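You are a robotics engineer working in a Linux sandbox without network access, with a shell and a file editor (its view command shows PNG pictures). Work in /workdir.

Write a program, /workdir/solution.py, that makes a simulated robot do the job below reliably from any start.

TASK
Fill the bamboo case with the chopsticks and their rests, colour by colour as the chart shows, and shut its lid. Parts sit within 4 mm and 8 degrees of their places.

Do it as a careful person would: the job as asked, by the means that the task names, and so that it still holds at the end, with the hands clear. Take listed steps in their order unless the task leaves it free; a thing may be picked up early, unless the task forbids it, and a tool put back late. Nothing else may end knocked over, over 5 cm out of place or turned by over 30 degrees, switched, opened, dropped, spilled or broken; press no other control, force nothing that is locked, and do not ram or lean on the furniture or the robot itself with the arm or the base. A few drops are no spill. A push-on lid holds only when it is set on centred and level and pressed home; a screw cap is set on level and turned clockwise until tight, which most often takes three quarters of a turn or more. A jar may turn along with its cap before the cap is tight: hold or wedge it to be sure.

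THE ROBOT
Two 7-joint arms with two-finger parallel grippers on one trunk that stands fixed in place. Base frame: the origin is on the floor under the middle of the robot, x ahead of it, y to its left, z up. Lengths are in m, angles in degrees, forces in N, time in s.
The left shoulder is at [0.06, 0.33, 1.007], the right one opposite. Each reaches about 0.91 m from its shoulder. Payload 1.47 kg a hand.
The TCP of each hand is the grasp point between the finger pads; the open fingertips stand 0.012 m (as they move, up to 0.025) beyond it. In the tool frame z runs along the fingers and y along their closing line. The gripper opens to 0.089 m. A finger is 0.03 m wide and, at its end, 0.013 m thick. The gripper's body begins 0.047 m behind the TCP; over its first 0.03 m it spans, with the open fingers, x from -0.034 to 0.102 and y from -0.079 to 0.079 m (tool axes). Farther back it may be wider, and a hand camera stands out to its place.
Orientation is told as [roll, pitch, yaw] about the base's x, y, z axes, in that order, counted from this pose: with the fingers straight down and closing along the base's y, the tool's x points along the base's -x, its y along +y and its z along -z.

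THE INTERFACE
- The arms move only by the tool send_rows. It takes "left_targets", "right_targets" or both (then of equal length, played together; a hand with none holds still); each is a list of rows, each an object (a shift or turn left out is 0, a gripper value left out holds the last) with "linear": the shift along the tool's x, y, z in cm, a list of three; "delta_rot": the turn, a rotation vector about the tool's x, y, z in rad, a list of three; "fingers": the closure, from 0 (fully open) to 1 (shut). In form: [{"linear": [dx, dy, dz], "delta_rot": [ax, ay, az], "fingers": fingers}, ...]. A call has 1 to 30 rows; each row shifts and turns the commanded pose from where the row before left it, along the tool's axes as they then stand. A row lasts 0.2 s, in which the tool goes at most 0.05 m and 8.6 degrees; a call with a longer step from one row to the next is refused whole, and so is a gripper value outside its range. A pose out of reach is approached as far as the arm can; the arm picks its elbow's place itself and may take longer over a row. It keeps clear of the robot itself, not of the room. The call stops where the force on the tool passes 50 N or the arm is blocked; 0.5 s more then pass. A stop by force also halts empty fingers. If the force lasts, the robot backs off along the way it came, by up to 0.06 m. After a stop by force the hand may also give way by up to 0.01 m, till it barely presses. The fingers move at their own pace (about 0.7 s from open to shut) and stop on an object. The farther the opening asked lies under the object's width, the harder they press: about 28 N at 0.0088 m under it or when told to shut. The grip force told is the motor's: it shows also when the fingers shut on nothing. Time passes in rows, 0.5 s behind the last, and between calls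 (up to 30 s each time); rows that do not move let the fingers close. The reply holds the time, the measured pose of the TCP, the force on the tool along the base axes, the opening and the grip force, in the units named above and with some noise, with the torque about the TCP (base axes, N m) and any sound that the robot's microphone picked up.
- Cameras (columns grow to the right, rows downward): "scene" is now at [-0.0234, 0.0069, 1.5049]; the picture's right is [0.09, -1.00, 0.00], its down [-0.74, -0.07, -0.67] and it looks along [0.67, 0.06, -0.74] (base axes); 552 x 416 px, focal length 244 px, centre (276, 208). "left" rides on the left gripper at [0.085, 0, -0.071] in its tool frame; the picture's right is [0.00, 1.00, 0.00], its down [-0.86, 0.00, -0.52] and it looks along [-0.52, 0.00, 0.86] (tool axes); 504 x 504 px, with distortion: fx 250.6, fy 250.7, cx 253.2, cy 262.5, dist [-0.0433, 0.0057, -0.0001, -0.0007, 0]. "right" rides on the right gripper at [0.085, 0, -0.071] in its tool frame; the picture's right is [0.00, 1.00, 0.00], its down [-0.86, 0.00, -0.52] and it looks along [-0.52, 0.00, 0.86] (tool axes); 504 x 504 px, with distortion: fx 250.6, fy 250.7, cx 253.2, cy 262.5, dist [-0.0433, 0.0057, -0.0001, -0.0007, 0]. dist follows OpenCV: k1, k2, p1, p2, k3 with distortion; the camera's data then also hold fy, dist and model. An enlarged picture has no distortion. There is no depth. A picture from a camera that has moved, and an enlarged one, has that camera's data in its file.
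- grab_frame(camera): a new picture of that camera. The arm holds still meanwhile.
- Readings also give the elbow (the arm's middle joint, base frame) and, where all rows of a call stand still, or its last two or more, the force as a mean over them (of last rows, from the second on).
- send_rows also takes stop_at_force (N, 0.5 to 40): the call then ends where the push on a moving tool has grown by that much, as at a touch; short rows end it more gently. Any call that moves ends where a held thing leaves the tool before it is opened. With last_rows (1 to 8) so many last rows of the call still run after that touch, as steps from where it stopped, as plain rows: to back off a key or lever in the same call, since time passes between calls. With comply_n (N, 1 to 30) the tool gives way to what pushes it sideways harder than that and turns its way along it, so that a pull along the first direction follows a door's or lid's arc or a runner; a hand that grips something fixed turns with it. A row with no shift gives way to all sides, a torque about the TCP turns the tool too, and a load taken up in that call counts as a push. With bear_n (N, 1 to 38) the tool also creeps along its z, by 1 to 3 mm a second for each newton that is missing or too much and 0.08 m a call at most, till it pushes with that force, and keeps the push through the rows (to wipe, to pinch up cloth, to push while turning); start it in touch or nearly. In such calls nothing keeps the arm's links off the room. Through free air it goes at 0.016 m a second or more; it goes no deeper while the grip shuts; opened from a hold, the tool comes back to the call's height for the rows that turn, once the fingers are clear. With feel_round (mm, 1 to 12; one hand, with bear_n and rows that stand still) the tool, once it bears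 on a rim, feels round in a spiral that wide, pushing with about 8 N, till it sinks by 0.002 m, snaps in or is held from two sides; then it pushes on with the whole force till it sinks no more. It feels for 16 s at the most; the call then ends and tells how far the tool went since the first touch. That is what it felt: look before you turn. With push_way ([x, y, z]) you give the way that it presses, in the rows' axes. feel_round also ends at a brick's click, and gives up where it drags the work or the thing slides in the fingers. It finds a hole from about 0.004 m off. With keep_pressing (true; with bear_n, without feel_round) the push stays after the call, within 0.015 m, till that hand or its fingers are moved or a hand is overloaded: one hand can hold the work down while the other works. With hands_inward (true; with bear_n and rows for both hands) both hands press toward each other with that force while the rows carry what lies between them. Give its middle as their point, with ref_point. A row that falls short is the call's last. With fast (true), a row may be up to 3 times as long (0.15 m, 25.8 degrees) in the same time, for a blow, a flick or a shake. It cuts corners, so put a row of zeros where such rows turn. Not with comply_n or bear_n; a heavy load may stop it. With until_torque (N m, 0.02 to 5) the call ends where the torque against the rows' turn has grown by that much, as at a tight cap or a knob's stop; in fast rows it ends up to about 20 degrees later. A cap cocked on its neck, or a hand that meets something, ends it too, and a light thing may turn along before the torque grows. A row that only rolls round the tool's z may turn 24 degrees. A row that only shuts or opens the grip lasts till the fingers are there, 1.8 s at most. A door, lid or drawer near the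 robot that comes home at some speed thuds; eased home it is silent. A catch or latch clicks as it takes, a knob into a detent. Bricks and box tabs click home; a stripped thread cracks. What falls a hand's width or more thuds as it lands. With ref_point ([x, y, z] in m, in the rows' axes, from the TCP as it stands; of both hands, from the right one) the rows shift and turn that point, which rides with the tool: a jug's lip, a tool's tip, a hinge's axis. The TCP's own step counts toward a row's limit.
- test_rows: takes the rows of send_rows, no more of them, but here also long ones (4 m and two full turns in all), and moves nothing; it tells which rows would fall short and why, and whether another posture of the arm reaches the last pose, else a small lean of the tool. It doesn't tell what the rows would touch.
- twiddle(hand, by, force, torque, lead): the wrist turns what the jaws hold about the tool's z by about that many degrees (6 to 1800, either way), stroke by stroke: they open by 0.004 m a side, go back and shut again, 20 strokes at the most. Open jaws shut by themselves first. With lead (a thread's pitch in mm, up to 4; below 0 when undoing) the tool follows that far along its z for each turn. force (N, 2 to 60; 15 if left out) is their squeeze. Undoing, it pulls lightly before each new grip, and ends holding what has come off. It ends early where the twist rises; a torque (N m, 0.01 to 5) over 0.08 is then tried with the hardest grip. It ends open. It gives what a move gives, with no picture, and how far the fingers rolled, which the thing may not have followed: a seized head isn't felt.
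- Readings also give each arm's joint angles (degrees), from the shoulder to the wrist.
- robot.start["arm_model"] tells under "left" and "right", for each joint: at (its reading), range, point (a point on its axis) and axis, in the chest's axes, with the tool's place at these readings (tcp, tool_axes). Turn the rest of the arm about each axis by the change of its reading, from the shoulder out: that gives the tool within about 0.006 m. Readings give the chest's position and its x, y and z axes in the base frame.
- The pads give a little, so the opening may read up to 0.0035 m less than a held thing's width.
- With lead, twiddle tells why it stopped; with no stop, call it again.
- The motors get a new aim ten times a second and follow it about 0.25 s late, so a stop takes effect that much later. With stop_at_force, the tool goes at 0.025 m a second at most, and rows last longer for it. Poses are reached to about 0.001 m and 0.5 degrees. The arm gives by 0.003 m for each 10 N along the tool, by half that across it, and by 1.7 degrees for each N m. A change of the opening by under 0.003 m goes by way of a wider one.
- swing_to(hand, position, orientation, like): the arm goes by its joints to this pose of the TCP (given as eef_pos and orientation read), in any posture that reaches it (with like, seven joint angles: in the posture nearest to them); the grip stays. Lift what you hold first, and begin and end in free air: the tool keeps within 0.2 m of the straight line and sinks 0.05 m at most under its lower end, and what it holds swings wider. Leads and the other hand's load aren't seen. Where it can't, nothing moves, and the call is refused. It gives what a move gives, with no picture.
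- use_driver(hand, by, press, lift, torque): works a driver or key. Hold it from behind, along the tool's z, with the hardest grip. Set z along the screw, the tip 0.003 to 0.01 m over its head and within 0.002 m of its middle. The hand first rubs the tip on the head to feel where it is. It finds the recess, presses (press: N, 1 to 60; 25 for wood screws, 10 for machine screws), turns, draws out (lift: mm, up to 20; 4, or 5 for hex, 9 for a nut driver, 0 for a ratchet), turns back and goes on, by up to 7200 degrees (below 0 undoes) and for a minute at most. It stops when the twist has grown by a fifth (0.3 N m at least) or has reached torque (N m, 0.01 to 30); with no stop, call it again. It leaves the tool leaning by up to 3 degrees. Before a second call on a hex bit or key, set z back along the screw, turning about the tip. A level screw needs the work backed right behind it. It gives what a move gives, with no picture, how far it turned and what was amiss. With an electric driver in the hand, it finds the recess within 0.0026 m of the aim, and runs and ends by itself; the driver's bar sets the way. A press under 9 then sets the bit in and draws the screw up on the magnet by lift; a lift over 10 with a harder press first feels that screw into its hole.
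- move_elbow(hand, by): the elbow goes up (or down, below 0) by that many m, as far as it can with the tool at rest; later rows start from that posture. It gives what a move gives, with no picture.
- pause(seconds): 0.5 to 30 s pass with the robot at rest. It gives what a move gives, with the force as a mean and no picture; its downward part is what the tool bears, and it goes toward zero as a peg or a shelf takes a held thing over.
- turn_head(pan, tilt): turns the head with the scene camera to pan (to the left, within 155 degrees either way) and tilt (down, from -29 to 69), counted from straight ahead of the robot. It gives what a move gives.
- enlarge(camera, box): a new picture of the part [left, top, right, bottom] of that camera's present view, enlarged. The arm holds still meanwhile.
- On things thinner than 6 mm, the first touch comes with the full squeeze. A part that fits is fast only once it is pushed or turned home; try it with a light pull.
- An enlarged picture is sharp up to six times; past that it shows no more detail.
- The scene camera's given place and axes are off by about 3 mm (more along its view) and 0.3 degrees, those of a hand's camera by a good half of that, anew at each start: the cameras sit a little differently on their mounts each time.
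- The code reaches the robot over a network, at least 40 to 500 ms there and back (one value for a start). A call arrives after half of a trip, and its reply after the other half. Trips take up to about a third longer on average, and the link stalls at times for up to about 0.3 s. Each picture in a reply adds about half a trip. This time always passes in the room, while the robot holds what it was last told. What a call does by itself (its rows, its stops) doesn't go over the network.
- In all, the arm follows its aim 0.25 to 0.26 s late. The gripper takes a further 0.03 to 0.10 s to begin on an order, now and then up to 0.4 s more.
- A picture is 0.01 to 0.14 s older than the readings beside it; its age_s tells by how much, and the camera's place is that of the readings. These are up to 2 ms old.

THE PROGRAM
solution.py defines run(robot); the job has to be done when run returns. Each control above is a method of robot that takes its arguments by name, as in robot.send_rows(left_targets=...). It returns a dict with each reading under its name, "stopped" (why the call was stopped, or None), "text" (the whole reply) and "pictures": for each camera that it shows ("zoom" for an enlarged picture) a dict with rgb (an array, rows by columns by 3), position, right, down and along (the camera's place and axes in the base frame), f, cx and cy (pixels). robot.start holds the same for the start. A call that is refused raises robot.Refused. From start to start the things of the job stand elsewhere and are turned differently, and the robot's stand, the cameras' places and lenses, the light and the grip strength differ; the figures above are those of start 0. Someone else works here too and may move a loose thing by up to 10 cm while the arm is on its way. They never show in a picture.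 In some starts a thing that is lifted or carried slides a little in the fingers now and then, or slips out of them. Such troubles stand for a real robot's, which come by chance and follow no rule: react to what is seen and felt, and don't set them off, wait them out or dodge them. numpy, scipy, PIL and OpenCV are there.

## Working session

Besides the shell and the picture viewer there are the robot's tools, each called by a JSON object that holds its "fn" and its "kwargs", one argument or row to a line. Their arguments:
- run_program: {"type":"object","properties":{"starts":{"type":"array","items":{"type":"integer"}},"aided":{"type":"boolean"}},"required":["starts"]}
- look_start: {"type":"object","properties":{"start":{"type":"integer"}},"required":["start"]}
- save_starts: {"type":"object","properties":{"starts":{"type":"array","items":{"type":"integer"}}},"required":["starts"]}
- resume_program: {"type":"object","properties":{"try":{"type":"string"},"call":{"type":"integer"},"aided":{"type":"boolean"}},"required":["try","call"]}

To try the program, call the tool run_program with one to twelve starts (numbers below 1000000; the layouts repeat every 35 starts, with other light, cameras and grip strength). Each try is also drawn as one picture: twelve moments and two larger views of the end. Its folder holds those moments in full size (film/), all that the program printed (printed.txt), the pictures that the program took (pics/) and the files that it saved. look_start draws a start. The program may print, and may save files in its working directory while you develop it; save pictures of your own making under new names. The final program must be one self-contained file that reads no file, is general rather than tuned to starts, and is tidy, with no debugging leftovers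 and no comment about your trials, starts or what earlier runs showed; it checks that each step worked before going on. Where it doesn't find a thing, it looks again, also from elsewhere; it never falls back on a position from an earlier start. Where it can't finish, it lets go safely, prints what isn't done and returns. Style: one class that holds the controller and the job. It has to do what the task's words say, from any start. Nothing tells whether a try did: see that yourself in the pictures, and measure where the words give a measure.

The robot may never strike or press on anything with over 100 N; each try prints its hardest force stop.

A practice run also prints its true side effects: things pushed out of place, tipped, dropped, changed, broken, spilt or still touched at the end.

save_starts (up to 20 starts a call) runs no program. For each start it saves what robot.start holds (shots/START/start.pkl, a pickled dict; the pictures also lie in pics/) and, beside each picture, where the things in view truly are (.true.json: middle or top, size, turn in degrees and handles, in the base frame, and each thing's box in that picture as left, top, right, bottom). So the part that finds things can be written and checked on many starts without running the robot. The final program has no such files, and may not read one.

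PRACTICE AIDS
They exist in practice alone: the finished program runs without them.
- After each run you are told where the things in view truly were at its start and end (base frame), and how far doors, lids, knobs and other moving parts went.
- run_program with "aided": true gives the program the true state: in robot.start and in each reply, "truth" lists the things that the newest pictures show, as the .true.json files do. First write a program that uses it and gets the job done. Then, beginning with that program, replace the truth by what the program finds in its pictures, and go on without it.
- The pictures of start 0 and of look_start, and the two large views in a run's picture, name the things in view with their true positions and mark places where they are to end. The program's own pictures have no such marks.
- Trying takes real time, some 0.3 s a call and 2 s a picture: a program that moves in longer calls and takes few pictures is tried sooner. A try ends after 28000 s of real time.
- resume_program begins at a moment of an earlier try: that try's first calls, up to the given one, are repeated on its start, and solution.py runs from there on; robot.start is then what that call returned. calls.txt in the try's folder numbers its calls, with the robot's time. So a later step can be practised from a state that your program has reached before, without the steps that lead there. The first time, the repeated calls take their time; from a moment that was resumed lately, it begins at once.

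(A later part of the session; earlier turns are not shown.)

```bash
cd /workdir; cat src/f_see.py src/e_lid.py
```

```text
    # ------------------------------------------------------------------ pictures

    def picture(self, camera, data):
        """A picture with its camera's data and, for each pixel, how like wood and each colour it is."""
        rgb = cv2.GaussianBlur(np.asarray(data["rgb"], np.float32), (0, 0), 0.6)
        r, g, b = np.moveaxis(np.log(rgb + 6), 2, 0)
        grey = (2 - (abs(r - g - 0.03) + abs(g - b - 0.03)) / 0.22).clip(0, 1)
        wood = np.where(rgb[..., 0] > 240, np.maximum(r - b, 1.5 * (g - b)), r - b)      # in a glare the red is cut off
        like = {"wood": wood, "black": 0.6 * grey * ((np.median(g[::4, ::4]) - g).clip(0) + (r - b + 0.1).clip(0, 0.2)),
                "red": (r - g - 0.6 * abs(g - b) - 0.15).clip(0), "yellow": (g - b - 1.2 * abs(r - g) - 0.17).clip(0),
                "green": 1.5 * (g - np.maximum(r, b) - 0.02).clip(0), "blue": 1.5 * (b - np.maximum(r, g) - 0.13).clip(0)}
        return Record(camera=camera, rgb=rgb, like=like, light=0.12 * (r + g + b), eye=np.array(data["position"], float),
                      axes=np.array([data["right"], data["down"], data["along"]], float).T,
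                      focal=np.array([data["f"], data.get("fy", data["f"])]), centre=np.array([data["cx"], data["cy"]]),
                      lens=data.get("dist", [0] * 5), hand=(self.pose(camera), self.opening(camera)) if camera in HANDS else None)

    def snap(self, camera):
        return self.picture(camera, self.robot.grab_frame(camera=camera)["pictures"][camera])

    def panorama(self, points=None):
        """The scene camera's picture, three times enlarged and made sharp round the points."""
        whole = self.robot.grab_frame(camera="scene")["pictures"]["scene"]
        size = np.array(np.shape(whole["rgb"])[1::-1])
        canvas = cv2.resize(np.float32(whole["rgb"]), None, fx=3, fy=3, interpolation=cv2.INTER_CUBIC)
        if points is not None:
            pixels, tile = self.project(self.picture("scene", whole), points), size // 3
            low, high = np.clip(pixels.min(0), 0, size - tile), np.clip(pixels.max(0) - tile, 0, size - tile)
            counts = np.ceil(np.maximum(high - low, 0) / (tile - 4)).astype(int) + 1
            for corner in product(*(np.linspace(a, b, n) if n > 1 else [(a + b) / 2] for a, b, n in zip(low, high, counts))):
                box = [int(v) for v in (*corner, *(corner + tile))]
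                zoom = self.robot.enlarge(camera="scene", box=box)["pictures"]["zoom"]
                scale = 3 * whole["f"] / zoom["f"]
                shift = [3 * whole[c] - scale * (zoom[c] - 0.5) - 0.5 for c in ("cx", "cy")]
                warp = np.column_stack([scale * np.eye(2), shift])
                left, top, right, bottom = 3 * np.array(box) + [2, 2, -2, -2]
                sharp = cv2.warpAffine(np.float32(zoom["rgb"]), warp, (right, bottom), flags=cv2.INTER_CUBIC,
                                       borderMode=cv2.BORDER_REPLICATE)[top:, left:]
                region = canvas[top:bottom, left:right]
                region[:] = sharp * np.median((region + 1) / (sharp.clip(0) + 1))
        return self.picture("scene", {**whole, "rgb": canvas.clip(0, 255), **{key: 3 * whole[key] for key in ("f", "cx", "cy")}})

    def station(self, picture):
        """The camera's place and axes, put right by what is known of its mount."""
        mount = self.mounts[picture.camera]
        return picture.eye + picture.axes @ mount[:3], picture.axes @ cv2.Rodrigues(mount[3:])[0]

    def project(self, picture, points):
        eye, axes = self.station(picture)
        local = (np.asarray(points, float) - eye) @ axes
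        x, y = np.moveaxis(local[..., :2] / np.maximum(local[..., 2:], 0.01), -1, 0).clip(-2, 2)
        k1, k2, p1, p2, k3 = picture.lens
        r2 = x * x + y * y
        gain = 1 + r2 * (k1 + r2 * (k2 + r2 * k3)) + 2 * (p1 * y + p2 * x)
        return picture.centre + picture.focal * np.stack([x * gain + p2 * r2, y * gain + p1 * r2], -1)

    @staticmethod
    def sample(image, pixels):
        at = np.float32(pixels - 0.5)
        return cv2.remap(image, at[..., 0], at[..., 1], cv2.INTER_LINEAR, borderMode=cv2.BORDER_REPLICATE)

    def in_sight(self, picture, points):
        """Which points lie in the picture, hidden neither by the case and its lid's frame nor by the camera's own hand."""
        eye = self.station(picture)[0]
        pixels = self.project(picture, points)
        seen = ((pixels > 6) & (pixels < np.array(picture.rgb.shape[1::-1]) - 6)).all(1)
        seen &= np.linalg.norm(points - eye, axis=1) < 0.0025 * picture.focal[0]
        solids = [(self.case, CASE_BOXES), (self.lid_pose(self.lid_angle), LID_BARS)]
        if picture.hand:
            pose, opening = picture.hand
            tip, pad = fingertip(opening), opening / 2 + 0.0007
            boxes = [[-0.036, 0.036, -0.07, 0.07, -0.1, -0.045]]
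            for side in (-1, 1):
                boxes.append([-0.017, 0.017, *sorted((side * pad, side * (pad + 0.015))), tip - 0.06, tip + 0.001])
                boxes.append([-0.02, 0.02, *sorted((side * (pad + 0.004), side * (pad + 0.05))), -0.05, tip - 0.03])
            solids.append((pose, np.array(boxes)))
        for (p, R), boxes in solids:
            seen &= ~crosses((points - p) @ R, (eye - p) @ R, boxes)
        return seen

    # ------------------------------------------------------------------ outlines
    # An outline is a list of (points, tangents, outward directions, colour inside, half width) in the
    # thing's axes, as seen from an eye that is given in those axes. An edge has no width, a thin shaft has.

    def case_outline(self, eye):
        """The edges between the case's wood and its lining or the table, save where a part hides them."""
        balls = np.vstack([np.zeros((0, 4))] + [self.part_balls(part)[::2] for part in self.parts if part.pose])
        screens = self.to_case(balls[:, :3]) - eye
        u, v, bar = HALF_U - WALL, HALF_V - WALL, 0.003
        ends = [DIVIDER_U + bar, RAILS_U[0] - bar, RAILS_U[0] + bar, RAILS_U[1] - bar, RAILS_U[1] + bar, u]
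        rings = [(-HALF_U, HALF_U, -HALF_V, HALF_V, 1, 0.0, (RIM, RIM, None, RIM))]
        rings += [(ends[i], ends[i + 1], -v, v, -1, FLOOR, (RIM, right, RIM, left))
                  for i, left, right in ((0, DIVIDER_TOP, None), (2, None, None), (4, None, RIM))]
        rings += [(POCKET_U - POCKET_HALF[0], POCKET_U + POCKET_HALF[0], row - POCKET_HALF[1], row + POCKET_HALF[1],
                   -1, FLOOR, (POCKET_TOP,) * 4) for row in ROW_PITCH * np.arange(-2, 3)]
        outline = []
        for u0, u1, v0, v1, sense, foot, tops in rings:
            corners = np.array([(u0, v0, 0), (u1, v0, 0), (u1, v1, 0), (u0, v1, 0)])
            for a, b, top in zip(corners, np.roll(corners, -1, 0), tops):
                along = unit(b - a)
                outward = sense * np.cross(along, UP)
                height = foot if (eye - a) @ outward > 0 else top
                if height is not None:
                    points = line(a + 0.005 * along, b - 0.005 * along, 0.01) + height * UP
                    beside = (screens ** 2).sum(1) - (unit(points - eye) @ screens.T) ** 2
                    outline.append((points[(beside > (balls[:, 3] + 0.003) ** 2).all(1)], along, outward, "wood", 0.0))
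        return outline

    @staticmethod
    def lid_outline(eye):
        """From within: the three free edges. From without: those edges of the frame's face that look away."""
        outline, without = [], eye[2] > 0
        for inset, sense in ((0.0, 1), (LID_FRAME, -1))[:1 + without]:
            u, near, far = HALF_U - inset, -inset, inset - LID_LENGTH
            corners = np.array([(-u, near, 0), (-u, far, 0), (u, far, 0), (u, near, 0), (-u, near, 0)])
            for a, b in zip(corners, corners[1:4 + without]):
                outward = sense * np.cross(unit(b - a), UP)
                faces = (eye - a) @ outward > 0
                if not (faces and without):
                    points = line(a + 0.1 * (b - a), b - 0.1 * (b - a), 0.012) + LID_THICK * (faces or without) * UP
                    outline.append((points, b - a, outward, "wood", 0.0))
        return outline

    @staticmethod
    def rest_outline(colour, roll):
        """The border of the face that looks up: the glaze mirrors too much on the others."""
        a, half, h = REST_HALF - 0.0002
        t = np.linspace(-1, 1, 13)
        rims = [np.column_stack(np.broadcast_arrays(a * t, y, z)) @ turn("x", roll).T
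                for y in (-half, half) for z in (-h, h - SADDLE * (1 - t * t))]
        near, far = sorted(sorted(rims, key=lambda rim: -rim[0, 2])[:2], key=lambda rim: rim[0, 1])
        x, y, _ = np.eye(3)
        outline = [(rim[1:-1], rim[2:] - rim[:-2], side * y, colour, 0.0) for rim, side in ((near, -1), (far, 1))]
        return outline + [(np.linspace(near[i], far[i], 8)[1:-1], y, end * x, colour, 0.0) for i, end in ((0, -1), (-1, 1))]

    def part_outline(self, part, eye):
        if part.kind == "rest":
            return self.rest_outline(part.colour, part.roll)
        x = np.array([1.0, 0.0, 0.0])
        toward = unit(eye * [0, 1, 1])
        across = np.cross(x, toward)
        shaft = line((0.004 - STICK_HALF) * x, (BAND_START - 0.004) * x, 0.005)
        band = line((BAND_START + 0.004) * x, (STICK_HALF - 0.004) * x, 0.005)
        spread = np.linspace(-0.3, 0.3, 3)[:, None] * across
        butt = STICK_HALF * x + BUTT_RADIUS * (spread + np.sign(STICK_HALF - eye[0]) * 0.8 * toward)
        outline = [(band + side * BUTT_RADIUS * across, x, side * across, part.colour, 0.0) for side in (-1, 1)]
        outline += [(shaft, x, across, "wood", stick_radius(shaft[:, :1])), (butt, across, x, part.colour, 0.0),
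                    (BAND_START * x + BUTT_RADIUS * (spread + toward), across, -x, part.colour, 0.0)]
        point_stands_out = part.pose and not self.in_case(part.pose[0])
        return outline + [(POINT_RADIUS * spread - STICK_HALF * x, across, -x, "wood", 0.0)] * bool(point_stands_out)

    # ------------------------------------------------------------------ fitting outlines to pictures

    def edges(self, picture, outline, pose, radius):
        """Seeks the picture's edges within the radius of the outline. Gives the points of the outline that
        are in sight, their image's gradient across the edge, and how many pixels off the edge lies (or nan)."""
        p, R = pose
        eye = self.station(picture)[0]
        pieces = outline((eye - p) @ R)
        local, tangents, outward, half = (np.vstack([np.broadcast_to(piece[i], piece[0].shape) for piece in pieces]) for i in (0, 1, 2, 4))
        colours = np.array([piece[3] for piece in pieces for _ in piece[0]])
        points = p + local @ R.T
        seen = self.in_sight(picture, points + 0.0015 * unit(eye - points))
        points, tangents, outward, colours = points[seen], tangents[seen] @ R.T, outward[seen] @ R.T, colours[seen]
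        if not seen.any():
            return Record(points=points, colours=colours, gradient=points, miss=np.zeros(0))
        pixels = self.project(picture, points)
        motion = (self.project(picture, points[:, None] + 1e-4 * np.eye(3)) - pixels[:, None]) / 1e-4
        along = unit(np.einsum("nk,nkj->nj", tangents, motion))
        normal = along[:, ::-1] * [1, -1]
        normal *= np.sign(np.einsum("nk,nkj,nj->n", outward, motion, normal))[:, None]
        gradient = np.einsum("nkj,nj->nk", motion, normal)
        steps = np.linspace(-1, 1, 41)
        scale = np.linalg.norm(gradient, axis=1, keepdims=True)
        offsets, half = np.maximum(radius * scale, 2.0) * steps, half[seen, :1] * scale

        def drop(image, span, shift=0.0):
            return sum(sign * self.sample(image, pixels[:, None] + (offsets + shift - sign * span)[..., None] * normal[:, None]
                                          + side * along[:, None]) for sign in (-1, 1) for side in (-1, 0, 1)) / 3

        gate = sum(drop(picture.like[colour], 2.0) * (colours == colour)[:, None] for colour in set(colours))
        gate = np.maximum(gate, drop(picture.light, 2.0) * (colours != "wood")[:, None])
        strength = np.linalg.norm(drop(picture.rgb, 0.8), axis=2) * np.clip((gate - 0.02) / 0.12, 0, 1)
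        strength *= np.clip(gate, 0.05, 1) ** (1 if radius > 0.002 else 0)
        if half.any():
            ridge = (drop(picture.like["wood"], 1.5, half) - drop(picture.like["wood"], 1.5, -half)).clip(0) / 2
            gate, strength = np.where(half > 0, ridge, gate), np.where(half > 0, 100 * ridge ** 2 + ridge * 10, strength)
        best = (np.sqrt(strength) * np.exp(-0.5 * steps ** 2)).argmax(1)[:, None]
        peak, at = (np.take_along_axis(values, best, 1) for values in (strength, offsets))
        weights = np.maximum(strength - 0.6 * peak, 0) * (abs(offsets - at) < 1.5) + 1e-9
        found = (np.take_along_axis(gate, best, 1) > 0.06) & (peak > 0.5) & (abs(steps[best]) < 1)
        miss = np.where(found[:, 0], (weights * offsets).sum(1) / weights.sum(1), np.nan)
        return Record(points=points, colours=colours, gradient=gradient, miss=miss)

    def fit(self, pictures, outline, pose, leeway, radii, calibrate=False):
        """Moves the pose, within its leeway (m and rad, own axes), till the outline lies on the pictures' edges.
        Each of the radii is a round that seeks the edges so far off. To calibrate, the mounts move too."""
        cameras = sorted(self.mounts) if calibrate else []
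        leeway = np.r_[leeway, [v for camera in cameras for v in MOUNT_LEEWAY]] + 1e-7
        total = np.r_[np.zeros(6), [v for camera in cameras for v in self.mounts[camera]]]
        for radius in radii:
            p, R = pose
            rows, misses, scales = [], [], []
            for picture in pictures:
                edges = self.edges(picture, outline, pose, radius)
                points, gradient, miss = edges.points, edges.gradient, edges.miss
                eye, axes = self.station(picture)
                row = [gradient @ R, np.cross(points - p, gradient) @ R]
                for camera in cameras:
                    row += [-(camera == picture.camera) * v @ axes for v in (gradient, np.cross(points - eye, gradient))]
                found = ~np.isnan(miss)
                rows.append(np.hstack(row)[found])
                misses.append(miss[found])
                scales.append(np.maximum(0.3 * radius * np.linalg.norm(gradient[found], axis=1), 0.5))
            J, miss, scale = np.vstack(rows) * leeway, np.concatenate(misses), np.concatenate(scales)
            step = np.zeros(len(leeway))
            for widen in (3, 2, 1, 1, 1):
                weight = 1 / ((widen * scale) ** 2 + (miss - J @ step) ** 2)
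                step = np.linalg.solve((J.T * weight) @ J + np.eye(len(step)), J.T @ (weight * miss) - total / leeway)
            step *= leeway
            total += step
            pose = p + R @ step[:3], R @ cv2.Rodrigues(step[3:6])[0]
            self.mounts.update(zip(cameras, total[6:].reshape(-1, 6).copy()))
        return pose

    def match(self, pictures, outline, pose, doubt=0.0):
        """The share of the outline that the pictures bear out, for the colour that fares worst.
        Where little of it is in sight, the share leans toward the doubt."""
        found = [self.edges(picture, outline, pose, 0.0015) for picture in pictures]
        good = np.concatenate([abs(edges.miss) < np.maximum(0.001 * np.linalg.norm(edges.gradient, axis=1), 1.0) for edges in found])
        groups = [np.concatenate([edges.colours == colour for edges in found]) for colour in {piece[3] for piece in outline(UP)}]
        return min((good[group].sum() + doubt * max(16 - group.sum(), 0)) / max(group.sum(), 16) for group in groups)

    def snugness(self, picture, outline, pose):
        """A finer measure than the match: how closely the picture's edges follow the outline where it fits best."""
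        edges = self.edges(picture, outline, self.fit([picture], outline, pose, (0.01, 0.01, 0, 0, 0, 0.3), FINE), 0.002)
        return np.nansum(1 / (1 + (edges.miss / np.linalg.norm(edges.gradient, axis=1) / 0.0004) ** 2)) / max(len(edges.miss), 16)

    def lid_pose(self, degrees):
        """The lid's axes: x along the hinge, y from the free edge to the hinge, z out of its outer face."""
        return self.from_case([0, HINGE_V, HINGE_Z]), self.case[1] @ turn("x", -degrees)

    # ------------------------------------------------------------------ the lid

    def straddle(self, way, degrees, slant, skew, reach):
        """The hand's pose and opening with a side edge of the lid loosely between its fingers."""
        origin = self.from_case(self.lid_point(way.side * HALF_U, way.radius, LID_THICK / 2, degrees))
        inward, radial, normal = (self.case[1] @ v for v in (
            [-way.side, 0, 0], turn("x", -degrees) @ [0, -1, 0], turn("x", -degrees) @ UP))
        c, s = np.cos(np.radians(slant)), np.sin(np.radians(slant))
        # The opening changes by whole notches: a small change goes by way of a wider opening, and the lid would fall.
        opening = NOTCH * np.ceil((LID_THICK + 0.0075 + reach * abs(s) / c) / c / NOTCH)
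        y, ahead = s * inward + c * normal, c * inward - s * normal
        z = np.cos(np.radians(skew)) * ahead - np.sin(np.radians(skew)) * radial
        x = np.cross(y, z)
        corner = origin + (reach + opening / 2 * abs(s)) * inward - reach * s / c / 2 * normal
        p = corner - fingertip(opening) * z - 0.0155 * np.tanh(20 * x @ ahead) * x
        return (p, np.stack([way.facing * x, way.facing * y, z], 1)), opening

    def lid_stations(self, way):
        """Lid angle, hand pose and opening, from the open lid to just short of shut."""
        stations = []
        last = np.degrees((0.003 + LID_REACH / np.cos(np.radians(WEDGE)) / np.sin(np.radians(WEDGE))) / way.radius)
        for degrees in np.linspace(self.lid_angle, last, 30):
            t = np.clip((LID_OPEN - degrees) / 95, 0, 1)
            slant, skew = way.slant + t * (WEDGE - way.slant), way.skew + t * (way.last_skew - way.skew)
            stations.append((degrees, *self.straddle(way, degrees, slant, skew, LID_REACH)))
        return stations

    def lid_ways(self):
        balls = self.obstacles(lid=False)
        ways = []
        for hand, side, facing, radius, slant, skew, last_skew in product(
                HANDS, (-1, 1), (-1, 1), (0.18, 0.14), (0, -25, -40, -55), (0, 25, 50), (0, -30, 30)):
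            way = Record(hand=hand, side=side, facing=facing, radius=radius, slant=slant, skew=skew, last_skew=last_skew)
            first = self.straddle(way, self.lid_angle, slant, skew, LID_REACH)[0]
            if self.posture(hand, first) is None:
                continue
            stations = self.lid_stations(way)[::-3]
            arms = [self.posture(hand, pose) for _, pose, _ in stations] + [self.posture(hand, self.backed(first, 0.04))]
            if None not in arms:
                way.cost = max(arm.strain for arm in arms) + (slant / 50) ** 2 + (skew / 60) ** 2 + (last_skew / 40) ** 2 + (0.18 - radius) / 0.06
                ways.append(way)
        for way in sorted(ways, key=lambda way: way.cost):
            stations = self.lid_stations(way)
            if all(self.clearance(way.hand, pose, opening, balls) > 0.001 for _, pose, opening in stations):
                _, poses, openings = zip(*stations)
                approach = self.route(way.hand, self.aim[way.hand], self.backed(poses[0], 0.045), openings[0])
                if approach and self.in_reach(way.hand, approach + [*poses, self.backed(poses[-1], 0.06)]):
                    yield way, stations

    def lower_lid(self, way, stations):
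        """Leads the lid down between the fingers, then draws the lower finger from under it."""
        hand, (_, first, opening) = way.hand, stations[0]
        log('lid', way)
        if not self.travel(hand, self.backed(first, 0.045), opening):
            return
        free = self.move(hand, [first], step=0.01, touch=4)
        log('  in', self.reading['stopped'], self.reading[hand + '_contact_force'])
        for notch, stretch in groupby(stations[1:], key=lambda station: station[2]):
            poses = [pose for _, pose, _ in stretch]
            free = free and self.move(hand, poses, step=0.01, opening=None if notch == opening else notch, touch=10)
            opening = notch
            log('  arc', len(poses), np.round(1000 * (self.pose(hand)[0] - poses[-1][0]), 1), self.reading['stopped'], self.reading[hand + '_contact_force'], self.opening(hand))
        if free:
            out = self.case[1] @ [way.side * np.sin(np.radians(WEDGE)), 0, -np.cos(np.radians(WEDGE))]
            end = self.aim[hand][0] + 0.014 * out
            for _ in range(4):
                done = self.glide(hand, (end - self.aim[hand][0]) @ out * out, step=0.0005, touch=3)
                log('  out', done, self.reading[hand + '_contact_force'])
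                if done:
                    break
                self.move(hand, [self.backed(self.aim[hand], 0.001)])
        self.move(hand, [self.backed(self.aim[hand], 0.06)], step=0.01)
        self.lid_angle = 0.0 if free else self.lid_angle

    def sees_lid_shut(self):
        """Whether the scene camera shows the lid lying on the rim. The case may have given way a little."""
        for hand in HANDS:
            self.park(hand)
        scene = [self.overview()]
        pose = self.fit(scene, self.lid_outline, self.lid_pose(0.0), (0.01, 0.01, 0, 0.05, 0, 0.05), COARSE[1:] + FINE)
        log('  shut?', '%.2f' % self.match(scene, self.lid_outline, pose), np.round(1000 * self.to_case(pose[0]), 1), np.round(np.degrees(rotvec(self.case[1].T @ pose[1])), 1))
        return self.match(scene, self.lid_outline, pose) > 0.65 and angle_between(pose[1], level_axes(pose[1][:, 0])) < LID_SHUT

    def shut_lid(self):
        for attempt in range(4):
            for hand in HANDS:
                self.park(hand)
            choice = next(islice(self.lid_ways(), attempt, None), None) if self.lid_angle > 20 else None
            if choice is None:
                break
            self.lower_lid(*choice)
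            if self.sees_lid_shut():
                return
            self.lid_angle = LID_OPEN
            self.regain_case()
        if self.lid_angle > LID_SHUT:
            raise RuntimeError("the lid won't shut")
```

```bash
cd /workdir; cat src/g_find.py; cat dev_d.py dev_f.py
```

```text
    # ------------------------------------------------------------------ finding things

    def scan(self, picture, pattern, low, high, height, cell, degrees, count):
        """The level poses within an area, best first, at which the picture as seen from above shows the pattern."""
        xs, ys = (np.arange(a, b, cell) for a, b in zip(low, high))
        pixels = self.project(picture, np.stack(np.broadcast_arrays(xs[:, None], ys, height), -1))
        pad = int(0.25 / cell)
        views = {colour: np.pad(cv2.GaussianBlur(self.sample(picture.like[colour], pixels), (0, 0), 0.7), pad, mode="edge")
                 for colour, *_ in pattern}

        def mean(colour, stroke, yaw):
            points = line(stroke[:2], stroke[2:], 8 * cell / MM) * MM @ turn("z", yaw)[:2, :2].T
            cells = pad + np.round(points / cell).astype(int)
            return sum(views[colour][i:i + len(xs), k:k + len(ys)] for i, k in cells) / len(cells)

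        best, yaws = np.zeros((2, len(xs), len(ys)), np.float32)
        for yaw in range(0, 360, degrees):
            score = 1.0
            for colour, stroke, *flanks in pattern:
                contrast = mean(colour, stroke, yaw) - reduce(np.maximum, (mean(colour, flank, yaw) for flank in flanks))
                score = score * contrast.clip(0.02, 0.8)
            yaws[score > best] = yaw
            best = np.maximum(best, score)
        best = best ** (1 / len(pattern)) * ((pixels > 0) & (pixels < picture.rgb.shape[1::-1])).all(2)
        peaks = np.argwhere((best == cv2.dilate(best, np.ones((7, 7)))) & (best > 0.04))
        return [(best[i, k], (np.array([xs[i], ys[k], height]), turn("z", yaws[i, k])))
                for i, k in sorted(peaks, key=lambda peak: -best[tuple(peak)])[:count]]

    def spot_case(self, picture):
        """Seeks the case anywhere ahead, at any table height while that isn't known. Tells whether it was found."""
        heights = [self.table] if self.table else np.arange(0.6, 0.92, 0.04)
        guesses = [guess for height in heights
                   for guess in self.scan(picture, CASE_PATTERN, (0.2, -0.7), (1.0, 0.7), height + RIM, 0.006, 4, 3)]
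        best = 0.45, self.case
        for (_, (p, R)), flip in product(sorted(guesses, key=lambda guess: -guess[0])[:4], (0, 180)):
            self.case = p - RIM * UP, R @ turn("z", flip)
            for radii in (COARSE, FINE):
                self.case = self.fit([picture], self.case_outline, self.case, (0.03, 0.03, 0 if self.table else 0.03, 0, 0, 0.1), radii)
            best = max(best, (self.match([picture], self.case_outline, self.case), self.case), key=lambda result: result[0])
        self.place_case(best[1])
        return best[0] > 0.45

    def track_case(self, pictures, radii=FINE[1:], leeway=0.0003):
        """Trims the case's pose. Tells whether the pictures, the last above all, agree with it."""
        pose = self.fit(pictures, self.case_outline, self.case, (leeway, leeway, 0, 0, 0, 5 * leeway), radii)
        log('    case', np.round(1000 * self.to_case(pose[0]), 1), '%.2f' % angle_between(pose[1], self.case[1]), '%.2f' % self.match(pictures[-1:], self.case_outline, pose, 1.0))
        if self.match(pictures[-1:], self.case_outline, pose, doubt=1.0) < 0.55:
            return False
        self.place_case(pose)
        return True

    def place_case(self, pose):
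        self.case = pose
        for slot in self.slots:
            if slot.part:
                slot.part.pose = self.seat(slot)

    def spot_lid(self, pictures):
        """Notes how far the lid stands open, if the pictures show it. Most often it leans on its stop."""
        shares, before = {}, self.lid_angle
        for self.lid_angle in np.arange(LID_OPEN, -1, -1):
            shares[self.lid_angle] = self.match(pictures, self.lid_outline, self.lid_pose(self.lid_angle))
            if shares[LID_OPEN] > 0.5:
                break
        best = max(shares, key=shares.get)
        log('    lid', best, '%.2f' % shares[best])
        self.lid_angle = best if shares[best] > 0.35 else before

    def colour_at(self, kind, pictures, pose):
        """The colour that the pictures show where a part of this kind would have its own, or None."""
        p, R = pose
        xs = np.linspace(BAND_START + 0.005, STICK_HALF - 0.005, 12) if kind == "chopstick" else np.linspace(-0.018, 0.018, 12)
        points = p + xs[:, None] * R[:, 0] + (0.001 if kind == "chopstick" else 0.006) * UP
        seen = np.concatenate([self.in_sight(picture, points) for picture in pictures])
        samples = {colour: np.concatenate([self.sample(picture.like[colour], self.project(picture, points[None]))[0] for picture in pictures])
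                   for colour in COLOURS}
        likeness = {colour: np.percentile(samples[colour][seen], 70) if seen.any() else 0.0 for colour in COLOURS}
        best = max(COLOURS, key=likeness.get)
        return best if likeness[best] > 0.08 else None

    def stands_out(self, picture, pose):
        """How well a black rest at this pose is set off all round. A shadow or a piece of a bar is not."""
        p, R = pose
        corners = p + (np.array(list(product((-1, 1), repeat=3))) * (REST_HALF - 0.001 * UP)) @ R.T
        hull = cv2.convexHull(np.float32(self.project(picture, corners)))[:, 0]
        span = max(0.0025 * picture.focal[0] / np.linalg.norm(p - picture.eye), 2.0)
        contrasts = []
        for a, b in zip(hull, np.roll(hull, -1, 0)):
            outward = span * unit((b - a)[::-1] * [1, -1])
            outward *= np.sign(outward @ (a - hull.mean(0)))
            border = line(a, b, span)[None]
            dark, light = (self.sample(image, border - outward) - self.sample(image, border + outward) for image in (picture.like["black"], picture.light))
            contrasts.extend(np.maximum(dark, 0.7 * abs(light))[0, 1:-1])
        return np.percentile(contrasts or [0.0], 15)

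    def band_shift(self, part, pictures, pose):
        """How far along the stick's line its coloured band lies from where this pose has it."""
        p, R = pose
        xs = np.arange(-0.05, 0.181, MM)
        points = p + xs[:, None] * R[:, 0] + np.array([-0.0015, 0, 0.0015])[:, None, None] * R[:, 1]
        seen = np.array([self.in_sight(picture, points[1] + 0.004 * UP) for picture in pictures])
        likeness = np.array([self.sample(picture.like[part.colour], self.project(picture, points)).max(0) for picture in pictures])
        on_band = seen & (xs > BAND_START) & (xs < STICK_HALF)
        level = max(np.percentile(likeness[on_band], 70), 0.08) if on_band.any() else np.inf
        votes = (((likeness / level).clip(0, 1) - 0.45) * seen).sum(0)
        shifts = np.arange(-0.05, 0.051, MM)
        at = xs - shifts[:, None]
        pattern = np.select([at < BAND_START - 0.03, at < BAND_START, at < STICK_HALF, at < STICK_HALF + 0.01], [0, -1, 1, -0.5])
        return shifts[(pattern @ votes - 20 * abs(shifts)).argmax()]

    def fit_part(self, part, pictures, pose, radii=FINE):
        """The part's pose near the given one, and the share of its outline that the pictures bear out."""
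        outline = partial(self.part_outline, part)
        sights = unit((np.array([picture.eye for picture in pictures]) - pose[0]) @ pose[1] * [0, 1, 1])
        depth = (sights @ sights.T).min() < np.cos(np.radians(12))
        leeway = (0.01, 0.01, 0.005 * depth, 0, 0.05 * depth, 0.1) if part.kind == "chopstick" else (0.01, 0.01, 0.0005, 0, 0, 0.3)
        pose = self.fit(pictures, outline, pose, leeway, radii)
        shift = self.band_shift(part, pictures, pose) if part.kind == "chopstick" else 0.0
        if abs(shift) > 0.0035:
            pose = self.fit(pictures, outline, (pose[0] + shift * pose[1][:, 0], pose[1]), leeway, FINE)
        share = self.match(pictures, outline, pose) * (1 if self.colour_at(part.kind, pictures, pose) == part.colour else 0.4)
        if (part.kind, part.colour) == ("rest", "black") and not self.in_case(pose[0]):
            contrasts = [self.stands_out(picture, pose) for picture in pictures if self.shows(picture, part.kind, pose)]
            share *= np.clip(np.mean(contrasts or [0.0]) / 0.09, 0, 1)
        return Record(share=share, pose=pose)

    def best_stance(self, part, pictures, guess):
        """Tries the heights at which a part may lie that the first picture shows at the guess, the usual one first."""
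        eye, (p, R) = self.station(pictures[0])[0], guess
        if part.kind == "chopstick":
            heights = self.table + np.array([STICK_Z, BUTT_RADIUS, RIM + 0.002])
        else:
            floors = [self.table + height for height in (FLOOR, STICK_Z + BUTT_RADIUS) if self.in_case(p)]
            heights = np.array([self.ground([p])[0], *floors]) + REST_HALF[2]
        best = None
        for height in heights:
            result = self.fit_part(part, pictures, (eye + (p - eye) * (height - eye[2]) / (p[2] - eye[2]), R), (0.007,) + FINE)
            best = result if best is None or result.share > best.share else best
            if best.share > 0.85 or best.share < 0.15 or len(pictures) == 1:
                break
        return best

    def spot_part(self, part, pictures, middle, reach, need):
        """Seeks a part round a place, but neither on the chart nor where another part lies. Gives how well it is borne out, or 0."""
        def taken(pose):
            others = [(other.kind, other.pose) for other in self.parts if other is not part and other.pose]
            return pose[0][0] > self.far_edge or any(self.coincide((part.kind, pose), other) for other in others)

        stick = part.kind == "chopstick"
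        pattern = [(colour or part.colour, *strokes) for colour, *strokes in (STICK_PATTERN if stick else REST_PATTERN)]
        area = middle[:2] - reach, middle[:2] + reach, self.table + (STICK_Z if stick else REST_HALF[2])
        best = Record(share=need, pose=None)
        for picture in pictures:
            guesses = (guess for _, guess in self.scan(picture, pattern, *area, 0.002, 2 if stick else 10, 60))
            for guess in islice((guess for guess in guesses if not taken(guess) and self.shows(picture, part.kind, guess)), 4):
                others = [other for other in pictures if other is not picture and self.shows(other, part.kind, guess)]
                others.sort(key=lambda other: np.linalg.norm(other.eye - guess[0]))
                result = self.best_stance(part, [picture] + others[:3], guess)
                result.share = result.share if others else min(result.share - 0.1, DOUBTFUL - 0.01)
                result.share -= 0.25 * self.is_mirage(part, result.pose)
                log('      guess', part.colour, part.kind, np.round(result.pose[0], 3), '%.2f' % result.share, len(others))
                best = result if result.share > best.share and not taken(result.pose) else best
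                if best.share > 0.75:
                    break
            if best.share > 0.75:
                break
        part.pose, part.shaken = best.pose, part.shaken or bool(part.roll)
        return best.share if best.pose else 0.0

    @staticmethod
    def hallmark(kind, pose):
        """The middle of a part's coloured piece."""
        return pose[0] + (kind == "chopstick") * (BAND_START + STICK_HALF) / 2 * pose[1][:, 0]

    def shows(self, picture, kind, pose):
        return self.in_sight(picture, self.hallmark(kind, pose)[None] + 0.008 * UP)[0]

    def coincide(self, one, other):
        """Whether the coloured pieces of two parts, each given as its kind and pose, are the same piece."""
        along, across, _ = abs((self.hallmark(*one) - self.hallmark(*other)) @ level_axes(other[1][1][:, 0]))
        if one[0] == other[0] == "chopstick":
            parallel = one[1][1][:, 0] @ other[1][1][:, 0] > 0.998
            return along < (0.2 if parallel else 0.055) and across < 0.007
        return along < 0.025 and across < 0.011

    def is_mirage(self, part, pose):
        """Whether the part was once thought to lie so, to no avail."""
        return any(self.coincide((part.kind, pose), (part.kind, mirage)) for mirage in part.mirages)

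    def spot_chart(self, picture):
        """Seeks the chart's column of five swatches. Gives their colours from the hinge on, and the column's place."""
        cell, (x, y, _) = 0.002, self.case[0]
        ys, zs = np.arange(y - 0.6, y + 0.6, cell), self.table + np.arange(0.45, -0.15, -cell)
        wall = np.stack(np.broadcast_arrays(x + 0.35, ys, zs[:, None]), -1)
        pixels = self.project(picture, wall)
        views = {colour: cv2.blur(self.sample(like, pixels), (7, 3)) for colour, like in picture.like.items()}
        best = 0.06, None
        for pitch, slant in product(np.arange(0.024, 0.052, 0.0015) / cell, np.linspace(-0.3, 0.3, 7)):
            def at(view, rows):
                return np.roll(view, (-round(rows * pitch), -round(rows * pitch * slant)), (0, 1))

            contrasts = np.array([views[c] - np.maximum(at(views[c], -0.5), at(views[c], 0.5)) for c in COLOURS])
            swatches = contrasts.max(0).clip(0, 0.3) * (np.minimum(at(views["wood"], -0.5), at(views["wood"], 0.5)) > 0.35)
            score = np.prod([at(swatches, row) for row in range(-2, 3)], 0) ** 0.2
            spot = np.unravel_index(score.argmax(), score.shape)
            order = [COLOURS[at(contrasts.argmax(0), row)[spot]] for row in range(-2, 3)] if score[spot] > best[0] else []
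            if len(set(order)) == len(COLOURS):
                eye = self.station(picture)[0]
                best = score[spot], (order, eye + (wall[spot] - eye) * (self.table + CHART_MIDDLE - eye[2]) / (wall[spot][2] - eye[2]))
        return best


import time, traceback, pickle
_DUMP = open('dump.pkl', 'wb')
T0 = time.time()
_LOG = open('log.txt', 'w')
def log(*a):
    print(*a, file=_LOG, flush=True)

def sound(r):
    return [l for l in r['text'].split('\n') if 'heard' in l.lower()]

class Dev(CasePacker):
    things = []
    count = 0
    def snap(self, camera):
        r = self.robot.grab_frame(camera=camera)
        t = r.get('truth') or []
        self.things = t['things'] if isinstance(t, dict) else t
        p = self.picture(camera, r["pictures"][camera])
        pickle.dump(dict(n=self.count, camera=camera, eye=p.eye, hand=p.hand, case=self.case, table=self.table, mounts=dict(self.mounts), lid=self.lid_angle,
                         parts=[(q.kind, q.colour, q.pose, q.roll, q.in_hand if self.held.get(camera) is q else None) for q in self.parts], things=self.things), _DUMP); _DUMP.flush()
        log('      #%d' % self.count); self.count += 1
        return p
    def err(self, part, pose):
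        name = part.colour + (' chopstick' if part.kind == 'chopstick' else ' chopstick rest')
        c = [t for t in self.things if t['name'] == name]
        if not c: return ''
        t = min(c, key=lambda t: np.linalg.norm(np.array(t['centre']) - pose[0]))
        y = np.degrees(np.arctan2(pose[1][1, 0], pose[1][0, 0]))
        return 'TRUE-est %s yaw %.1f tilt %s z %s' % (np.round(1000 * (np.array(t['centre']) - pose[0]) @ level_axes(pose[1][:, 0]), 1), (t['yaw'] - y + 90) % 180 - 90, t['tilt'], t['foot_top_z'])

def run(robot):
    np.set_printoptions(suppress=True, linewidth=250)
    try:
        Dev(robot).do_job()
    except Exception:
        log(traceback.format_exc())
    log('END %.0f' % (time.time() - T0))


import time, traceback, pickle
_DUMP = open('dump.pkl', 'wb')
T0 = time.time()
_LOG = open('log.txt', 'w')
def log(*a):
    print(*a, file=_LOG, flush=True)

def sound(r):
    return [l for l in r['text'].split('\n') if 'heard' in l.lower()]

class Dev(CasePacker):
    things = []
    count = 0
    def snap(self, camera):
        r = self.robot.grab_frame(camera=camera)
        t = r.get('truth') or []
        self.things = t['things'] if isinstance(t, dict) else t
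        p = self.picture(camera, r["pictures"][camera])
        pickle.dump(dict(n=self.count, camera=camera, eye=p.eye, hand=p.hand, case=self.case, table=self.table, mounts=dict(self.mounts), lid=self.lid_angle,
                         parts=[(q.kind, q.colour, q.pose, q.roll, q.in_hand if self.held.get(camera) is q else None) for q in self.parts], things=self.things), _DUMP); _DUMP.flush()
        log('      #%d' % self.count); self.count += 1
        return p
    def err(self, part, pose):
        name = part.colour + (' chopstick' if part.kind == 'chopstick' else ' chopstick rest')
        c = [t for t in self.things if t['name'] == name]
        if not c: return ''
        t = min(c, key=lambda t: np.linalg.norm(np.array(t['centre']) - pose[0]))
        y = np.degrees(np.arctan2(pose[1][1, 0], pose[1][0, 0]))
        return 'TRUE-est %s yaw %.1f tilt %s z %s' % (np.round(1000 * (np.array(t['centre']) - pose[0]) @ level_axes(pose[1][:, 0]), 1), (t['yaw'] - y + 90) % 180 - 90, t['tilt'], t['foot_top_z'])


class Faulty(Dev):
    armed = False
    def put(self, plan):
        if not hasattr(self, 'rng'):
            self.rng = np.random.default_rng(int(1e6 * self.case[0][0]) % 100000); self.dropped = 0
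        self.armed = not plan.part.roll and self.dropped < 4 and self.rng.random() < (0.4 if plan.part.kind == 'rest' else 0.15)
        return super().put(plan)
    def move(self, hand, path, step=0.04, opening=None, touch=None):
        if not (self.armed and self.held[hand]):
            return super().move(hand, path, step, opening, touch)
        self.armed = False; self.dropped += 1
        rows = self.rows(self.aim[hand], path, step, 8.0)
        k = int(self.rng.integers(len(rows)))
        rows[k]['fingers'] = 0.6
        rows = rows[:k + 3]
        for first in range(-(-len(rows) % 30), len(rows), 30):
            self.reading = self.robot.send_rows(**{hand + "_targets": rows[max(first, 0):first + 30]})
        log('    INJECTED at', k, np.round(self.pose(hand)[0], 3), sound(self.reading))
        self.set_fingers(hand, 0.0)
        self.aim[hand] = self.pose(hand)
        self.reading['stopped'] = 'the held thing left the tool'
        return False

def run(robot):
    np.set_printoptions(suppress=True, linewidth=250)
    try:
        Faulty(robot).do_job()
    except Exception:
        log(traceback.format_exc())
    log('END %.0f' % (time.time() - T0))
```

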